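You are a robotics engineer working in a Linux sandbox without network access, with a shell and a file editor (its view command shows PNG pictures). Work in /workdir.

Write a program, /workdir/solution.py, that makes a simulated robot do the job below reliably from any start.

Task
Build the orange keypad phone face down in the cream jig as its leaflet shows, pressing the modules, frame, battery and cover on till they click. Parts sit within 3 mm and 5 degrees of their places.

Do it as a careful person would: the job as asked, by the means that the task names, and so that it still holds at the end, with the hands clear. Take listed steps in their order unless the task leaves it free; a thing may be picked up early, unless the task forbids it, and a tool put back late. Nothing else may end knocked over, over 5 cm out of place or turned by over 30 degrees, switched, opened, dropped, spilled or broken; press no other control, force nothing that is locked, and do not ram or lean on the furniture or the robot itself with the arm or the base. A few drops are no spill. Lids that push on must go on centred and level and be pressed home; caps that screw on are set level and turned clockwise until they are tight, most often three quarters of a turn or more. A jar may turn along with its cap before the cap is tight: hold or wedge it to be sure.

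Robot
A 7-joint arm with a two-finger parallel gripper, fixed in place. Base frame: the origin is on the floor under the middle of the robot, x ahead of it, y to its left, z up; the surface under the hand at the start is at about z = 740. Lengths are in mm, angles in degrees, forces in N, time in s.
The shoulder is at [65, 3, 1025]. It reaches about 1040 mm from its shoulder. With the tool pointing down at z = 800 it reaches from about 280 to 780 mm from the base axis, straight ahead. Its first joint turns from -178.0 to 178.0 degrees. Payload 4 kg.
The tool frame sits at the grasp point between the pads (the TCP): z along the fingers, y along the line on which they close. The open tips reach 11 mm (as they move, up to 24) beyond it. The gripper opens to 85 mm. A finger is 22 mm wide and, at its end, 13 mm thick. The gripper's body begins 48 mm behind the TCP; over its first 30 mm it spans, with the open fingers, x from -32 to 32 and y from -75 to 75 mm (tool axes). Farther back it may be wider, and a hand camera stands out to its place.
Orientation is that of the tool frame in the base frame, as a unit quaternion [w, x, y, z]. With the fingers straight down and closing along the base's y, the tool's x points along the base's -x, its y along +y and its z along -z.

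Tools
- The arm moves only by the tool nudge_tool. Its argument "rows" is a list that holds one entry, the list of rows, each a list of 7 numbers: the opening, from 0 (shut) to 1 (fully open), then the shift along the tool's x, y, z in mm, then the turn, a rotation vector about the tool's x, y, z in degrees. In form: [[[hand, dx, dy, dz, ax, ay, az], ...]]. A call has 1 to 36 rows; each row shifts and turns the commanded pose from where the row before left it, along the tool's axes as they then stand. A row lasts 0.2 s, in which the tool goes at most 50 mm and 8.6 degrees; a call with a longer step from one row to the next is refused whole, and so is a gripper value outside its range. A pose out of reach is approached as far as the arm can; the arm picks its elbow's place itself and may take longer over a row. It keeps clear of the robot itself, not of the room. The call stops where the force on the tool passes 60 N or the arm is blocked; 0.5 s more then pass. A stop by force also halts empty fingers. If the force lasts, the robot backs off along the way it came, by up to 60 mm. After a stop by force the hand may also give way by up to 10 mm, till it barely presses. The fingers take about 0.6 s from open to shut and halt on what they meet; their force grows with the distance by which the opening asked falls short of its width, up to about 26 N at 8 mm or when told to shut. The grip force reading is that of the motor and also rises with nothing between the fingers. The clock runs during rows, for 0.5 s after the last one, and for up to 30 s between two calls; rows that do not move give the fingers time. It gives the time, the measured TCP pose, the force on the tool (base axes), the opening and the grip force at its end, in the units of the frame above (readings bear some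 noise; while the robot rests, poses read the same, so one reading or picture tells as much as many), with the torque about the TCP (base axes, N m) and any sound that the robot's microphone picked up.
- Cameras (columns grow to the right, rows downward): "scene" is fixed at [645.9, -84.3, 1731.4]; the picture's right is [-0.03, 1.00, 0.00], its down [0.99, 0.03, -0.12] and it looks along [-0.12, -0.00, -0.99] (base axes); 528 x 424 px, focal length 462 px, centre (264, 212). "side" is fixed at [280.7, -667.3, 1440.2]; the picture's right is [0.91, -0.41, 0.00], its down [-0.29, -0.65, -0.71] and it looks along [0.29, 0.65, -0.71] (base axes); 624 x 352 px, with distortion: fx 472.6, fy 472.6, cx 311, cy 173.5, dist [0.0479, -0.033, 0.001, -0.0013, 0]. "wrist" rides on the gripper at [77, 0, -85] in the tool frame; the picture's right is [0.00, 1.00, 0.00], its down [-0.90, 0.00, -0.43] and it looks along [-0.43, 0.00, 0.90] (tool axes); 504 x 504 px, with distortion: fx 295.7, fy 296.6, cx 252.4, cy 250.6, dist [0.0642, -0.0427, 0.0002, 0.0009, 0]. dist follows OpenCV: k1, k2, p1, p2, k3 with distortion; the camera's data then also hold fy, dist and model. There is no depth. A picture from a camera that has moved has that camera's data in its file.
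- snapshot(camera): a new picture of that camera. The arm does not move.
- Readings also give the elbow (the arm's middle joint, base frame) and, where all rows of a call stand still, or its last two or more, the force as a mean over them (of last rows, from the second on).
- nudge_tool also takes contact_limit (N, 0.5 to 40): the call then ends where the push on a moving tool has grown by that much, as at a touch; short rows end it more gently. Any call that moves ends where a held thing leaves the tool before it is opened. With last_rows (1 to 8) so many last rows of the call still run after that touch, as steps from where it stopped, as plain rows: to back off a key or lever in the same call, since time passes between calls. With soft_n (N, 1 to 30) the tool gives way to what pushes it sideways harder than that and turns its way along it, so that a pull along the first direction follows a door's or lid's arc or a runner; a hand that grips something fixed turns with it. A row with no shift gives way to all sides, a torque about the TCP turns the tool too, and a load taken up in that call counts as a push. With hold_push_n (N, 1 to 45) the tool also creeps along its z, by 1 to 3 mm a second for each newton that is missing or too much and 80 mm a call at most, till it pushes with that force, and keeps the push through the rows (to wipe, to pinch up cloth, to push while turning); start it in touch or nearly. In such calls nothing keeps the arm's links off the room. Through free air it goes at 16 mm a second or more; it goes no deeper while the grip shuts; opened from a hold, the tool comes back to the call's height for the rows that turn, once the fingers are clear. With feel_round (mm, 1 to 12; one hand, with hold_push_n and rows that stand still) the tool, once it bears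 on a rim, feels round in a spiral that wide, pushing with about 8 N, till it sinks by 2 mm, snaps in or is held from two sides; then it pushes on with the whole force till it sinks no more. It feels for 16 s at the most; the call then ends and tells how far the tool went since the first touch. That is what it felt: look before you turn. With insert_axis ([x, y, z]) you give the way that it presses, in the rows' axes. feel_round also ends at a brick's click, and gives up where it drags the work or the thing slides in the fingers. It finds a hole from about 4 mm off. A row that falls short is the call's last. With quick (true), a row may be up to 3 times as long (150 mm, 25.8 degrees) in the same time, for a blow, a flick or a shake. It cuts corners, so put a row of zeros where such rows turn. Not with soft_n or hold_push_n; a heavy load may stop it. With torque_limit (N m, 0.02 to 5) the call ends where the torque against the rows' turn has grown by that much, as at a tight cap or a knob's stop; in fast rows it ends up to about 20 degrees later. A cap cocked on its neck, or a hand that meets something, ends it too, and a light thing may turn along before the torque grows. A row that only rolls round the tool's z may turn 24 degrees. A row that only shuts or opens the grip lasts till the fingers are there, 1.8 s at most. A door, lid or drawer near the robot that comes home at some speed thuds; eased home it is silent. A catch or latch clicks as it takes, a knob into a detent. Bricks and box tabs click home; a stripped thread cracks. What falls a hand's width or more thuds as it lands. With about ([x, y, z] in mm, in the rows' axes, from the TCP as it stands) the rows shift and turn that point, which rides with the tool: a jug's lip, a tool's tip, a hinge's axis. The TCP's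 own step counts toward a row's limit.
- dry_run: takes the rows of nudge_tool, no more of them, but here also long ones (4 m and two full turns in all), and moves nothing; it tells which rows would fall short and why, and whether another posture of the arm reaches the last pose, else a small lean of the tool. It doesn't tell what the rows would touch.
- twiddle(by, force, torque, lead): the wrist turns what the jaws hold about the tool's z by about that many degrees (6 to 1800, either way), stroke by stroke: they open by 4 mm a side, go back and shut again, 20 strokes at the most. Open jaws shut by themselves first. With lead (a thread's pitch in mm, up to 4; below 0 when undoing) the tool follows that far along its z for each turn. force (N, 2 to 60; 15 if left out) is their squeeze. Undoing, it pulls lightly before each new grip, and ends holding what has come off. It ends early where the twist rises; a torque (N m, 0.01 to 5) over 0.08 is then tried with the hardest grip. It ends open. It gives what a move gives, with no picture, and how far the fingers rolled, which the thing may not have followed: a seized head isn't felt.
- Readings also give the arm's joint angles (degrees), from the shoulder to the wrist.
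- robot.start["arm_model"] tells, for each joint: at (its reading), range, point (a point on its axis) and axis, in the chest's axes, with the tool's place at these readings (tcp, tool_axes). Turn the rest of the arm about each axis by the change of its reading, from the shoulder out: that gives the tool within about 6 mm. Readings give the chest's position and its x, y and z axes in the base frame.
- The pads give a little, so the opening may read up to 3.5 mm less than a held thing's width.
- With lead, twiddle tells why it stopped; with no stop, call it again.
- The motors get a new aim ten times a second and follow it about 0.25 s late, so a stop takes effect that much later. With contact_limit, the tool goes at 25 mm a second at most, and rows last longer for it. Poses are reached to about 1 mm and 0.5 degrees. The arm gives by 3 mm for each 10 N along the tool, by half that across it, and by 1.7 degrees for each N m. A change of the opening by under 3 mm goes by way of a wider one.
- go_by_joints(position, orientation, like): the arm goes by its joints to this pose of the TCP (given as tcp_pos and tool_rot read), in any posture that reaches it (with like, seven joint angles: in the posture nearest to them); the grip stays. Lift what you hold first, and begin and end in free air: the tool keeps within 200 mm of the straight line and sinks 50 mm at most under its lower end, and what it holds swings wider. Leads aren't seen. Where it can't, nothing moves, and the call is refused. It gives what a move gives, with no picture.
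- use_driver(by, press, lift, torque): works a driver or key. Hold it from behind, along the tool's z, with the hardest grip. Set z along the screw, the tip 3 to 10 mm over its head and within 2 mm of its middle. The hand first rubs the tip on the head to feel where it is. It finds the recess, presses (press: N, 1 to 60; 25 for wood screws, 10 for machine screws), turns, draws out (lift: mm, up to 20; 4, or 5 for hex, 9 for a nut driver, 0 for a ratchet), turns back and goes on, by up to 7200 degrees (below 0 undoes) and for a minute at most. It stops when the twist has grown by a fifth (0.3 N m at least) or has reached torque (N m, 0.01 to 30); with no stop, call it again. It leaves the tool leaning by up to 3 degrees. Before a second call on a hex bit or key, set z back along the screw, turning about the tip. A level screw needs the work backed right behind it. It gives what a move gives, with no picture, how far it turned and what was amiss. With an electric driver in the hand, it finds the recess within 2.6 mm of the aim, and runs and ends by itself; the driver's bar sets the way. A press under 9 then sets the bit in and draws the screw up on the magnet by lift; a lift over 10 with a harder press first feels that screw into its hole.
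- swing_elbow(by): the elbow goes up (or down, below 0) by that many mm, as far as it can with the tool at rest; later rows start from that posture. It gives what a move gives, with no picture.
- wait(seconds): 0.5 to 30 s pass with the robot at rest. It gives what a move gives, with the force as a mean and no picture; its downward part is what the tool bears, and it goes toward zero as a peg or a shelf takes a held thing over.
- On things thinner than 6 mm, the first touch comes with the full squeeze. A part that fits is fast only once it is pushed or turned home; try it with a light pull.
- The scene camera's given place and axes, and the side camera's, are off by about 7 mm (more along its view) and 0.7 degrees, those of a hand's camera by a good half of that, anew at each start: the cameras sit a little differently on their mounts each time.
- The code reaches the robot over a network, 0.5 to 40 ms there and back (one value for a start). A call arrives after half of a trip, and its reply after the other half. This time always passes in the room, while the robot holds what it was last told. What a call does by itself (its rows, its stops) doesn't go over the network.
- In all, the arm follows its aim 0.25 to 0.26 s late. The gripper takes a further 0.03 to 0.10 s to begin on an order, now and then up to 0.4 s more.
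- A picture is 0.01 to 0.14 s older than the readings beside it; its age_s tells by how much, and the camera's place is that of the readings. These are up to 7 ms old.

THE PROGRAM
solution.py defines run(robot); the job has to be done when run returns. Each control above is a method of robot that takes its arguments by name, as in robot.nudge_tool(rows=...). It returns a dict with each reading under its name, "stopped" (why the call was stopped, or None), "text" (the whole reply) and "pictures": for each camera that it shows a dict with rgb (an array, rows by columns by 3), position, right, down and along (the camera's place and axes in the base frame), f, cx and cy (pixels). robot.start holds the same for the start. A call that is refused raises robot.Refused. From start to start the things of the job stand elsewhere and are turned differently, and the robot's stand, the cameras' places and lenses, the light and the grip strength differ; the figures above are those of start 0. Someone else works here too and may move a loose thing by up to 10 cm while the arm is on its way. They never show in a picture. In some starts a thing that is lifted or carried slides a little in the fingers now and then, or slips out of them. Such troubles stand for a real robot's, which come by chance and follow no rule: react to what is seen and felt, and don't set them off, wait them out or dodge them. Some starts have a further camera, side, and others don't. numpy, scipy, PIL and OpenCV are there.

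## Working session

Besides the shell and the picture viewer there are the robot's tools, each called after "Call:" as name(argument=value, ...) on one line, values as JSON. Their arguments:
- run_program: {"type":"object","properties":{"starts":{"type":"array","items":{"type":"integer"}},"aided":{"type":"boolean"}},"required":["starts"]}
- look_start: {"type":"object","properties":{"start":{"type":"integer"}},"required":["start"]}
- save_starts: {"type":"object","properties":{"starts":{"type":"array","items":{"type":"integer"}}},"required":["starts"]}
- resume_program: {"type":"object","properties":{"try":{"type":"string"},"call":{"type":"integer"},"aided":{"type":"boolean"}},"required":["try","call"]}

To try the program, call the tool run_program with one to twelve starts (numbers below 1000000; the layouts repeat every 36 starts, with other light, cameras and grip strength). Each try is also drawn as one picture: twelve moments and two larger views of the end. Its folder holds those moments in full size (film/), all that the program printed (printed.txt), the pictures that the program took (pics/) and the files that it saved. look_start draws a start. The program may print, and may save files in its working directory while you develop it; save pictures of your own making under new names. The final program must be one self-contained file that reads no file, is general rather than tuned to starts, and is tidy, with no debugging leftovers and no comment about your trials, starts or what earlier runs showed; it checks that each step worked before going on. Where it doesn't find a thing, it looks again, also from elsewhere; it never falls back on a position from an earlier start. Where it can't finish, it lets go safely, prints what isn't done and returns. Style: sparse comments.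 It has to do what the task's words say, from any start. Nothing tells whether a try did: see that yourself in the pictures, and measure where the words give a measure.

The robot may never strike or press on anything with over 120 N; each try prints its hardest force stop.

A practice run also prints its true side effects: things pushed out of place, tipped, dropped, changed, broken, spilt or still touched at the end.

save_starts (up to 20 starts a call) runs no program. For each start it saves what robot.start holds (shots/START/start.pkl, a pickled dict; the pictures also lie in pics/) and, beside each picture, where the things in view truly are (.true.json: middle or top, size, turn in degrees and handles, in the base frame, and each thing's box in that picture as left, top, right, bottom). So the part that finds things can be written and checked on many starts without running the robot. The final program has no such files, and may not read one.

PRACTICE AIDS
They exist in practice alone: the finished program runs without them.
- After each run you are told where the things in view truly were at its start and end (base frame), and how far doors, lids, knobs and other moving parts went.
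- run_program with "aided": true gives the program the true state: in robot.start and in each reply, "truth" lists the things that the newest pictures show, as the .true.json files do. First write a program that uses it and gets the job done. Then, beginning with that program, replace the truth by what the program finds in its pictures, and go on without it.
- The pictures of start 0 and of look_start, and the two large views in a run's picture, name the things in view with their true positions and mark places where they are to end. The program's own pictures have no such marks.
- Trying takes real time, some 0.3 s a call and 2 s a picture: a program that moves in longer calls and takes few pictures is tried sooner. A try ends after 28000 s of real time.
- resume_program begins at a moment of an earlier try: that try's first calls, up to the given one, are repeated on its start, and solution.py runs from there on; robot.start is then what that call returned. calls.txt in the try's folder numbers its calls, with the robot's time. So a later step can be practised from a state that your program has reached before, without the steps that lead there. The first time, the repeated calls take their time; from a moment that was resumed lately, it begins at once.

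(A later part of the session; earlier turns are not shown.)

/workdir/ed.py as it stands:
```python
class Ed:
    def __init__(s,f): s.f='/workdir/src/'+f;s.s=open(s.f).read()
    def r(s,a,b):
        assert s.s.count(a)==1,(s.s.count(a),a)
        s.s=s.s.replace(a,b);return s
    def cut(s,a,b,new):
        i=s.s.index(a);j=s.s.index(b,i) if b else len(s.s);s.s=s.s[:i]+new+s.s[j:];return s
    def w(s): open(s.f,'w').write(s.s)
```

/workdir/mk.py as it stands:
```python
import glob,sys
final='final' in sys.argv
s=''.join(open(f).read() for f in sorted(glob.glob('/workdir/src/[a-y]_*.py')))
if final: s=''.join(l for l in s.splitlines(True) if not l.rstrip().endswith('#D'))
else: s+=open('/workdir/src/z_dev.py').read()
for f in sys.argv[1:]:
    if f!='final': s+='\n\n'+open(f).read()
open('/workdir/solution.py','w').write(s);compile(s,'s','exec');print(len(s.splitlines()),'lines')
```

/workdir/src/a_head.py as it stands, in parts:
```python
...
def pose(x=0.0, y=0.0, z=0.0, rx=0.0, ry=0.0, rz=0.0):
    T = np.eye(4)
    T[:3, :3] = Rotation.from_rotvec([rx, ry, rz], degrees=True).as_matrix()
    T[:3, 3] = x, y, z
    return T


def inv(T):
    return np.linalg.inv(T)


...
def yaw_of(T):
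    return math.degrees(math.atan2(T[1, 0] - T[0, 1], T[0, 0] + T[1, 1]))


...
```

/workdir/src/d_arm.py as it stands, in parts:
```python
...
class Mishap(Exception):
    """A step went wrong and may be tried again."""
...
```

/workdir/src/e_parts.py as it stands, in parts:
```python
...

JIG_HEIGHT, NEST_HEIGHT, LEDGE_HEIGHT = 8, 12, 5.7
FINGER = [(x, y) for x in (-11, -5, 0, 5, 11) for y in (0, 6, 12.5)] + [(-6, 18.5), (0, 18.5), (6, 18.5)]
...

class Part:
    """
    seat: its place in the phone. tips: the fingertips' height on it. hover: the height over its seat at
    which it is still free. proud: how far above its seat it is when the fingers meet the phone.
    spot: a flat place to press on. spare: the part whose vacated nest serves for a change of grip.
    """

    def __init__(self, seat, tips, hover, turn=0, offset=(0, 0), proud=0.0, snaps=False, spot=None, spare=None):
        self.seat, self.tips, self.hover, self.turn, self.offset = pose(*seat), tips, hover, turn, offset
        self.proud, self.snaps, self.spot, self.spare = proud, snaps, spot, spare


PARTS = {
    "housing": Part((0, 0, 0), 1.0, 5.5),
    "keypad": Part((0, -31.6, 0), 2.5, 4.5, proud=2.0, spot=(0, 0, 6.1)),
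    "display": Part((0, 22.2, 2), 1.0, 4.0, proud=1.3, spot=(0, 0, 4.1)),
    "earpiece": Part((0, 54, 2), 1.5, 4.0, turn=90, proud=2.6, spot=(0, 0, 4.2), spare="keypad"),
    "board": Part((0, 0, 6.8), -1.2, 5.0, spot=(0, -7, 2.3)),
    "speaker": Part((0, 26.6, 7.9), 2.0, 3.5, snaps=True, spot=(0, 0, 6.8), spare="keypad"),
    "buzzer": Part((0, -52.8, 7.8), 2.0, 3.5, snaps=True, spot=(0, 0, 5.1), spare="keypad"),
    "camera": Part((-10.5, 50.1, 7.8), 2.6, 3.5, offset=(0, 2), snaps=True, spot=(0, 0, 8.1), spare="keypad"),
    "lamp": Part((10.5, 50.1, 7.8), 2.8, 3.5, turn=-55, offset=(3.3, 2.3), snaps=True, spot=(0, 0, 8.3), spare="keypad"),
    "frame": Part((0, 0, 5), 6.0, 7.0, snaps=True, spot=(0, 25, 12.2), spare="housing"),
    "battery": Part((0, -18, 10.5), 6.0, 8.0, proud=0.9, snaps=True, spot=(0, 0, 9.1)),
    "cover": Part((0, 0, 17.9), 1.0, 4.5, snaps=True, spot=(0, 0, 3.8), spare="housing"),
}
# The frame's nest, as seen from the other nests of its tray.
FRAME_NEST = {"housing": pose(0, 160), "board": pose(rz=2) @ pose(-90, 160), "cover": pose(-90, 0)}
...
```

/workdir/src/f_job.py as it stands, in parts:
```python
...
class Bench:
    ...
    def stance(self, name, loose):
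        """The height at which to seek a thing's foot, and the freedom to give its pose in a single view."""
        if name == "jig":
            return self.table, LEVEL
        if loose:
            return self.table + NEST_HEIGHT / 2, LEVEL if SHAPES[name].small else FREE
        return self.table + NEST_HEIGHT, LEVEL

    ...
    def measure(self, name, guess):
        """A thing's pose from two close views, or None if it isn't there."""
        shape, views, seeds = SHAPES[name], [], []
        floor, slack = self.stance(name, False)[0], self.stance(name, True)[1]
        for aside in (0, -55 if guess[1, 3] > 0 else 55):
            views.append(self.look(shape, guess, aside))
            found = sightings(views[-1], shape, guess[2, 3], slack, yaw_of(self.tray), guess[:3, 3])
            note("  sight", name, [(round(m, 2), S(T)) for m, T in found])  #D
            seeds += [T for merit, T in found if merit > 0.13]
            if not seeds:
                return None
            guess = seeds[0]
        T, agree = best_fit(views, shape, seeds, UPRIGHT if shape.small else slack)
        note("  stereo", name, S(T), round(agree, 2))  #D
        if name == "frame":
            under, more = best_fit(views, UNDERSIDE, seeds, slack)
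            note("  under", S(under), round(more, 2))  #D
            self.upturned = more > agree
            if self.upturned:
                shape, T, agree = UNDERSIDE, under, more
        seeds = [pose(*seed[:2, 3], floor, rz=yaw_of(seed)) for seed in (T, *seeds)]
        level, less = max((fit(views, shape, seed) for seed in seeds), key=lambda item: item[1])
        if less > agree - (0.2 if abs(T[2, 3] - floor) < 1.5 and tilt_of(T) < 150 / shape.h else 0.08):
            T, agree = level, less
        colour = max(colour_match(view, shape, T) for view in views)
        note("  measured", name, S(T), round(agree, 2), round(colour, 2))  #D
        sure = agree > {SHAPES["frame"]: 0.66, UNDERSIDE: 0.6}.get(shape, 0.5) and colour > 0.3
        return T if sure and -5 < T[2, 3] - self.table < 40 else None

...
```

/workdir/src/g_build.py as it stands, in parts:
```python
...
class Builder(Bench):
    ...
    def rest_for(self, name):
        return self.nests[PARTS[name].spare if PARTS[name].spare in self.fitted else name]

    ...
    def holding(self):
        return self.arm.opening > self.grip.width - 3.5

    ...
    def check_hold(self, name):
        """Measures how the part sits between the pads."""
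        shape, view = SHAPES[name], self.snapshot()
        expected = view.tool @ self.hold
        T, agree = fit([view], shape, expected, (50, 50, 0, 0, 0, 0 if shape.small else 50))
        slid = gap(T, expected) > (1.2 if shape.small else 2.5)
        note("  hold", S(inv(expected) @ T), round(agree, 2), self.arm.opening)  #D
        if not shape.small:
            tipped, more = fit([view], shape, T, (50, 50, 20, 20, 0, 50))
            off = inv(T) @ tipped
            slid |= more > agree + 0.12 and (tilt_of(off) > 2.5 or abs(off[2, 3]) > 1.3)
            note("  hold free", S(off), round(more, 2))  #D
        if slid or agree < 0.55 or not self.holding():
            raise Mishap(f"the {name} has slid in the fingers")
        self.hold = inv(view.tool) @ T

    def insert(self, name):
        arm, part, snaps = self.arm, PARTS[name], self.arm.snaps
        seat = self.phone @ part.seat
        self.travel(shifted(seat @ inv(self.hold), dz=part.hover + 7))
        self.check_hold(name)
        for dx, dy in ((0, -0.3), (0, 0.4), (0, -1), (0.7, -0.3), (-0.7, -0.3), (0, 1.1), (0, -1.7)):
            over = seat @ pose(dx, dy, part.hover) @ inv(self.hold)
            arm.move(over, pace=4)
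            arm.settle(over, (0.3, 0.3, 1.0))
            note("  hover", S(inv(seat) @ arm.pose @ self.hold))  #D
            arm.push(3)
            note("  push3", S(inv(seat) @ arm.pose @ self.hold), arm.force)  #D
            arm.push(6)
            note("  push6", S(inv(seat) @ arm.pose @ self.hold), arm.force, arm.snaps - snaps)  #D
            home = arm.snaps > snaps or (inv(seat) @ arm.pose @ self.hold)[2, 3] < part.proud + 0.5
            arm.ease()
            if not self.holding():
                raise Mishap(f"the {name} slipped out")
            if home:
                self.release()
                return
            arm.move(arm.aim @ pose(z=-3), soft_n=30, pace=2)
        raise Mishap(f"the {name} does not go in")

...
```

Call:
run_program(starts=[73,76,87,91], aided=true)

```text
start 73: the program ran to its end; ended at 761 s after 442 calls; force stops 0; side effects: none; picture: runs/024_start73/film.png
truly, at the start (base frame, mm): front housing middle [535.0, 277.0, 757.0], turned -84.0 degrees; rubber keypad middle [484.0, -48.0, 755.0], turned -90.0 degrees; display module middle [481.0, -128.0, 754.0], turned -97.0 degrees; earpiece middle [620.0, -39.0, 754.0], turned -88.0 degrees; main board middle [544.0, 187.0, 754.0], turned -86.0 degrees; round loudspeaker middle [559.0, -52.0, 755.0], turned -93.0 degrees; camera block middle [647.0, -96.0, 756.0], turned -87.0 degrees; torch lamp middle [645.0, -148.0, 756.0], turned -93.0 degrees; buzzer motor middle [670.0, -42.0, 755.0], turned -98.0 degrees; middle frame middle [694.0, 293.0, 759.0], turned -84.0 degrees; block battery middle [565.0, -132.0, 757.0], turned -89.0 degrees; battery cover middle [703.0, 203.0, 754.0], turned -84.0 degrees; port bung middle [471.0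, 489.0, 757.0], turned -87.0 degrees; push button middle [505.0, 455.0, 757.0], turned -90.0 degrees; fittings board middle [505.0, 515.0, 746.0], turned -90.0 degrees; charge display middle [539.0, 493.0, 757.0], turned -94.0 degrees
truly, at the end (base frame, mm): front housing middle [535.0, 277.0, 757.0], turned -84.0 degrees; rubber keypad middle [484.0, -48.0, 755.0], turned -90.0 degrees; display module middle [481.0, -128.0, 754.0], turned -97.0 degrees; earpiece middle [622.0, -39.0, 754.0], turned -90.0 degrees; main board middle [544.0, 188.0, 754.0], turned -85.0 degrees; round loudspeaker middle [559.0, -52.0, 755.0], turned -93.0 degrees; camera block middle [647.0, -96.0, 756.0], turned -87.0 degrees; torch lamp middle [645.0, -148.0, 756.0], turned -93.0 degrees; buzzer motor middle [670.0, -32.0, 753.0], turned -99.0 degrees; middle frame middle [694.0, 293.0, 759.0], turned -84.0 degrees; block battery middle [565.0, -132.0, 757.0], turned -89.0 degrees; battery cover middle [703.0, 203.0, 754.0], turned -84.0 degrees; module board middle [577.0, -93.0, 746.0], turned -93.0 degrees; keypad phone leaflet middle [928.0, 73.0, 873.0], turned -91.0 degrees; shell board middle [619.0, 240.0, 746.0], turned -84.0 degrees
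earpiece 1 1.8 (7.9 24N) 2.1 (5.3 0N) 2.4 (5.1 0N) 2.7 FAIL the grip on the earpiece missed
display 1 2 FAIL the arm stopped: stopped in row 3: the h
board 1 -0.9 (50.4 6N) -0.6 (50.5 6N) -0.3 (50.6 5N) 0 (50.7 6N) 0.3 (50.3 5N) 0.6 (49.9 5N)
battery 1 7 FAIL the arm stopped: stopped in row 3: the h
buzzer 1 2 (18.1 7N) 2.4 (15.9 0N) 2.8 (16.6 0N) 3.2 FAIL the grip on the buzzer missed

start 76: the program ran to its end; ended at 815 s after 493 calls; force stops 0; side effects: none; picture: runs/024_start76/film.png
truly, at the start (base frame, mm): front housing middle [496.0, 74.0, 757.0], turned -92.0 degrees; rubber keypad middle [470.0, -243.0, 755.0], turned -88.0 degrees; display module middle [468.0, -323.0, 754.0], turned -95.0 degrees; earpiece middle [606.0, -231.0, 754.0], turned -86.0 degrees; main board middle [493.0, -16.0, 754.0], turned -94.0 degrees; round loudspeaker middle [545.0, -245.0, 755.0], turned -91.0 degrees; camera block middle [634.0, -287.0, 756.0], turned -85.0 degrees; torch lamp middle [633.0, -339.0, 756.0], turned -91.0 degrees; buzzer motor middle [656.0, -232.0, 755.0], turned -96.0 degrees; middle frame middle [692.0, 61.0, 759.0], turned 50.0 degrees; block battery middle [553.0, -325.0, 757.0], turned -87.0 degrees; battery cover middle [653.0, -22.0, 754.0], turned -92.0 degrees; module board middle [564.0, -285.0, 746.0], turned -91.0 degrees
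truly, at the end (base frame, mm): front housing middle [496.0, 74.0, 757.0], turned -92.0 degrees; rubber keypad middle [470.0, -243.0, 755.0], turned -88.0 degrees; display module middle [468.0, -322.0, 754.0], turned -95.0 degrees; earpiece middle [606.0, -232.0, 754.0], turned -86.0 degrees; main board middle [494.0, -16.0, 754.0], turned -93.0 degrees; round loudspeaker middle [545.0, -245.0, 755.0], turned -91.0 degrees; camera block middle [634.0, -287.0, 756.0], turned -85.0 degrees; torch lamp middle [633.0, -339.0, 756.0], turned -91.0 degrees; buzzer motor middle [656.0, -233.0, 755.0], turned -95.0 degrees; middle frame middle [692.0, 61.0, 759.0], turned 50.0 degrees; block battery middle [552.0, -325.0, 757.0], turned -87.0 degrees; battery cover middle [653.0, -22.0, 754.0], turned -92.0 degrees; module board middle [564.0, -285.0, 746.0], turned -91.0 degrees; keypad phone leaflet middle [908.0, -175.0, 873.0], turned -91.0 degrees; shell board middle [575.0, 26.0, 746.0], turned -92.0 degrees
earpiece 1 1.8 FAIL the arm stopped: stopped in row 3: the h
display 1 2 FAIL the arm stopped: stopped in row 3: the h
board 1 -0.9 (50.4 3N) -0.6 (50.6 4N) -0.3 (50.4 3N) 0 (49.7 3N) 0.3 (50.1 2N) 0.6 (49.3 1N)
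battery 1 7 (37.2 0N) 7.5 (37.9 0N) 8 (37.3 0N) 8.5 (38.1 0N)
buzzer 1 2 (17.7 3N) 2.4 (17.9 2N) 2.8 (16.9 0N) 3.2 (16.9 0N)

start 87: the program ran to its end; ended at 854 s after 516 calls; force stops 0; side effects: none; picture: runs/024_start87/film.png
truly, at the start (base frame, mm): front housing middle [576.0, 240.0, 757.0], turned -92.0 degrees; rubber keypad middle [595.0, -124.0, 755.0], turned -79.0 degrees; display module middle [606.0, -203.0, 754.0], turned -86.0 degrees; earpiece middle [726.0, -90.0, 754.0], turned -77.0 degrees; main board middle [572.0, 150.0, 754.0], turned -94.0 degrees; round loudspeaker middle [669.0, -114.0, 755.0], turned -82.0 degrees; camera block middle [764.0, -141.0, 756.0], turned -76.0 degrees; torch lamp middle [771.0, -192.0, 756.0], turned -82.0 degrees; buzzer motor middle [776.0, -83.0, 755.0], turned -87.0 degrees; middle frame middle [732.0, 284.0, 753.0], turned 91.0 degrees; block battery middle [690.0, -191.0, 757.0], turned -78.0 degrees; battery cover middle [732.0, 143.0, 754.0], turned -92.0 degrees; push button middle [555.0, 405.0, 757.0], turned -90.0 degrees; shell board middle [654.0, 192.0, 746.0], turned -92.0 degrees; port bung middle [521.0, 439.0, 757.0], turned -87.0 degrees; charge display middle [589.0, 443.0, 757.0], turned -94.0 degrees
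truly, at the end (base frame, mm): front housing middle [576.0, 240.0, 757.0], turned -92.0 degrees; rubber keypad middle [595.0, -124.0, 755.0], turned -79.0 degrees; display module middle [606.0, -204.0, 754.0], turned -86.0 degrees; earpiece middle [702.0, -100.0, 747.0], turned -88.0 degrees; main board middle [570.0, 139.0, 754.0], turned -92.0 degrees; round loudspeaker middle [669.0, -114.0, 755.0], turned -82.0 degrees; camera block middle [764.0, -141.0, 756.0], turned -76.0 degrees; torch lamp middle [771.0, -193.0, 756.0], turned -82.0 degrees; buzzer motor middle [774.0, -75.0, 753.0], turned -94.0 degrees; middle frame middle [732.0, 284.0, 753.0], turned 91.0 degrees; block battery middle [687.0, -187.0, 757.0], turned -79.0 degrees; battery cover middle [732.0, 143.0, 754.0], turned -92.0 degrees; module board middle [695.0, -151.0, 746.0], turned -82.0 degrees; keypad phone leaflet middle [967.0, -8.0, 873.0], turned -89.0 degrees; shell board middle [654.0, 192.0, 746.0], turned -92.0 degrees; power bank sleeve middle [735.0, 395.0, 781.0], turned -87.0 degrees
earpiece 0 1.8 (7.8 28N) 2.1 FAIL the earpiece slipped out
display 0 2 FAIL the arm stopped: stopped in row 3: the h
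board 0 -0.9 (50.8 14N) -0.6 (50.5 12N) -0.3 (50.3 12N) 0 (49.9 10N) 0.3 (47.8 0N) 0.6 (49.6 9N)
battery 0 7 (37.5 0N) 7.5 (37.3 0N) 8 FAIL the grip on the battery missed
buzzer 0 2 (18.0 9N) 2.4 (15.6 0N) off

start 91: the program ran to its end; ended at 742 s after 430 calls; force stops 0; side effects: none; picture: runs/024_start91/film.png
truly, at the start (base frame, mm): front housing middle [580.0, 234.0, 757.0], turned -102.0 degrees; rubber keypad middle [593.0, -159.0, 755.0], turned -85.0 degrees; display module middle [595.0, -239.0, 754.0], turned -92.0 degrees; earpiece middle [728.0, -140.0, 754.0], turned -83.0 degrees; main board middle [562.0, 146.0, 754.0], turned -104.0 degrees; round loudspeaker middle [668.0, -157.0, 755.0], turned -88.0 degrees; camera block middle [759.0, -195.0, 756.0], turned -82.0 degrees; torch lamp middle [761.0, -247.0, 756.0], turned -88.0 degrees; buzzer motor middle [778.0, -139.0, 755.0], turned -93.0 degrees; middle frame middle [773.0, 213.0, 759.0], turned -175.0 degrees; block battery middle [680.0, -237.0, 757.0], turned -84.0 degrees; battery cover middle [719.0, 113.0, 754.0], turned -102.0 degrees; port bung middle [521.0, 389.0, 757.0], turned -87.0 degrees; push button middle [555.0, 355.0, 757.0], turned -90.0 degrees; fittings board middle [555.0, 415.0, 746.0], turned -90.0 degrees; charge display middle [589.0, 393.0, 757.0], turned -94.0 degrees
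truly, at the end (base frame, mm): front housing middle [580.0, 234.0, 757.0], turned -102.0 degrees; rubber keypad middle [593.0, -159.0, 755.0], turned -85.0 degrees; display module middle [596.0, -239.0, 754.0], turned -92.0 degrees; earpiece middle [719.0, -142.0, 749.0], turned -83.0 degrees; main board middle [563.0, 145.0, 754.0], turned -103.0 degrees; round loudspeaker middle [668.0, -157.0, 755.0], turned -88.0 degrees; camera block middle [759.0, -195.0, 756.0], turned -82.0 degrees; torch lamp middle [761.0, -247.0, 756.0], turned -88.0 degrees; buzzer motor middle [777.0, -140.0, 755.0], turned -91.0 degrees; middle frame middle [773.0, 213.0, 759.0], turned -175.0 degrees; block battery middle [681.0, -236.0, 757.0], turned -84.0 degrees; battery cover middle [719.0, 113.0, 754.0], turned -102.0 degrees; module board middle [689.0, -197.0, 746.0], turned -88.0 degrees; keypad phone leaflet middle [987.0, -70.0, 873.0], turned -86.0 degrees; shell board middle [650.0, 174.0, 746.0], turned -102.0 degrees
earpiece 0 1.8 (8.1 11N) 2.1 (6.1 0N) off
display 0 2 FAIL the arm stopped: stopped in row 3: the h
board 0 -0.9 (50.5 11N) -0.6 (50.3 9N) -0.3 (50.3 13N) 0 (50.5 10N) 0.3 (50.5 11N) 0.6 (48.9 3N)
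battery 0 7 (39.6 13N) 7.5 FAIL the arm stopped: stopped in row 3: the h
buzzer 0 2 (18.5 10N) 2.4 (17.9 8N) 2.8 (17.6 10N) 3.2 (15.4 0N)
```

```bash
cd /workdir; python - <<'E'
from ed import Ed
Ed('e_parts.py').cut('class Part:','# The frame\'s nest','''class Part:
    """
    seat: its place in the phone. tips: the fingertips' height on it; the pads begin 2 mm above them.
    hover: the height over its seat at which it is still free. rim: the height over its seat at which the fingertips
    meet the phone. spot: a flat place to press on. spare: the part whose vacated nest serves for a change of grip.
    """

    def __init__(self, seat, tips, hover, rim, turn=0, offset=(0, 0), snaps=False, spot=None, spare=None):
        self.seat, self.tips, self.hover, self.rim = pose(*seat), tips, hover, rim
        self.turn, self.offset, self.snaps, self.spot, self.spare = turn, offset, snaps, spot, spare


PARTS = {
    "housing": Part((0, 0, 0), 0.6, 5.5, 0.0),
    "keypad": Part((0, -31.8, 0), 2.3, 4.5, 4.3, spot=(0, 0, 6.1)),
    "display": Part((0, 22.1, 2), 0.6, 4.0, 2.4, spot=(0, 0, 4.1)),
    "earpiece": Part((0, 54, 2), 0.8, 5.0, 4.3, turn=90, spot=(0, 0, 4.2), spare="keypad"),
    "board": Part((0, 0, 6.8), -1.2, 5.0, -2.3, spot=(0, -7, 1.8)),
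    "speaker": Part((0, 26.6, 7.9), 2.2, 3.5, 1.6, snaps=True, spot=(0, 0, 6.8), spare="keypad"),
    "buzzer": Part((0, -53.1, 7.8), 0.7, 3.5, 1.6, snaps=True, spot=(0, 0, 5.1), spare="keypad"),
    "camera": Part((-10.5, 50.1, 7.8), 1.9, 3.5, 1.6, offset=(0, 2), snaps=True, spot=(0, 0, 8.1), spare="keypad"),
    "lamp": Part((10.5, 50.1, 7.8), 2.8, 3.5, 1.6, turn=-55, offset=(3.3, 2.3), snaps=True, spot=(0, 0, 8.3), spare="keypad"),
    "frame": Part((0, 0, 5), 6.0, 7.0, 0.0, snaps=True, spot=(0, 25, 12.2), spare="housing"),
    "battery": Part((0, -18.2, 10.5), 5.4, 8.0, 6.7, snaps=True, spot=(0, 0, 9.1)),
    "cover": Part((0, 0, 17.9), 0.8, 4.5, 0.0, snaps=True, spot=(0, 0, 3.8), spare="housing"),
}
''').r('JIG_HEIGHT, NEST_HEIGHT, LEDGE_HEIGHT = 8, 12, 5.7','TRAY_HEIGHT, JIG_HEIGHT, NEST_HEIGHT, LEDGE_HEIGHT = 5, 8, 12, 5.7').w()
Ed('g_build.py').r('''            home = arm.snaps > snaps or (inv(seat) @ arm.pose @ self.hold)[2, 3] < part.proud + 0.5
''','''            home = arm.snaps > snaps or min((inv(seat) @ arm.pose @ self.hold)[2, 3], arm.tips - seat[2, 3] - part.rim) < 0.5
''').r('''        return self.nests[PARTS[name].spare if PARTS[name].spare in self.fitted else name]''','''        nest = self.nests[PARTS[name].spare if PARTS[name].spare in self.fitted else name]
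        return pose(*nest[:3, 3], rz=yaw_of(self.nests[name]))''').r('''        if slid or agree < 0.55 or not self.holding():
            raise Mishap(f"the {name} has slid in the fingers")
        self.hold = inv(view.tool) @ T''','''        if slid or agree < (0.35 if shape.small else 0.55) or not self.holding():
            raise Mishap(f"the {name} has slid in the fingers")
        if agree > 0.65:
            self.hold = inv(view.tool) @ T''').r('(1.2 if shape.small else 2.5)','(1.5 if shape.small else 2.5)').w()
Ed('f_job.py').r('''        floor, slack = self.stance(name, False)[0], self.stance(name, True)[1]
''','''        slack = self.stance(name, True)[1]
''').r('''        seeds = [pose(*seed[:2, 3], floor''','''        heights = (0,) if name == "jig" else (0, TRAY_HEIGHT, NEST_HEIGHT)
        floor = self.table + min(heights, key=lambda height: abs(self.table + height - T[2, 3]))
        seeds = [pose(*seed[:2, 3], floor''').w()
E
python t2.py; python mk.py
```

```text
housing   fail [] notlevel [] maxerr [0.82 0.59 0.69] z 751.8..752.6 agree min 0.89 med 0.96 loss 0.05 col min 0.56 t 1.6
board     fail [] notlevel [] maxerr [0.64 1.   0.63] z 751.3..752.4 agree min 0.65 med 0.80 loss 0.06 col min 0.59 t 2.1
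cover     fail [] notlevel [10] maxerr [0.83 0.74 0.63] z 751.5..753.0 agree min 0.67 med 0.87 loss 0.08 col min 0.65 t 1.7
jig       fail [] notlevel [] maxerr [0.   0.   0.23] z 740.0..740.0 agree min 0.63 med 0.81 loss 0.01 col min 0.46 t 1.1
keypad    fail [] notlevel [] maxerr [0.74 0.86 0.52] z 751.7..752.9 agree min 0.79 med 0.97 loss 0.17 col min 0.68 t 1.5
display   fail [] notlevel [] maxerr [0.63 0.73 0.54] z 752.1..752.9 agree min 0.71 med 0.90 loss 0.13 col min 0.69 t 1.3
battery   fail [] notlevel [] maxerr [0.97 0.77 0.59] z 752.0..753.2 agree min 0.66 med 0.84 loss 0.18 col min 0.61 t 1.2
speaker   fail [] notlevel [] maxerr [0.74 0.68 0.  ] z 751.7..753.7 agree min 0.60 med 0.84 loss 0.10 col min 0.69 t 0.7
earpiece  fail [] notlevel [15] maxerr [0.83 0.64 1.07] z 751.7..753.5 agree min 0.68 med 0.81 loss 0.11 col min 0.59 t 0.6
buzzer    fail [] notlevel [] maxerr [1.17 0.58 3.89] z 751.6..753.3 agree min 0.52 med 0.81 loss 0.17 col min 0.60 t 0.7
camera    fail [] notlevel [23] maxerr [0.99 0.74 1.51] z 751.8..753.7 agree min 0.65 med 0.86 loss 0.14 col min 0.66 t 0.6
lamp      fail [] notlevel [] maxerr [0.7  0.63 0.  ] z 751.5..753.0 agree min 0.78 med 0.91 loss 0.17 col min 0.75 t 0.5
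1265 lines
```

```bash
cd /workdir; python - <<'E'
from ed import Ed
Ed('f_job.py').r('abs(T[2, 3] - floor) < 1.5 and','abs(T[2, 3] - floor) < 1.5 + shape.small and').w()
E
python mk.py
```

```text
1265 lines
```

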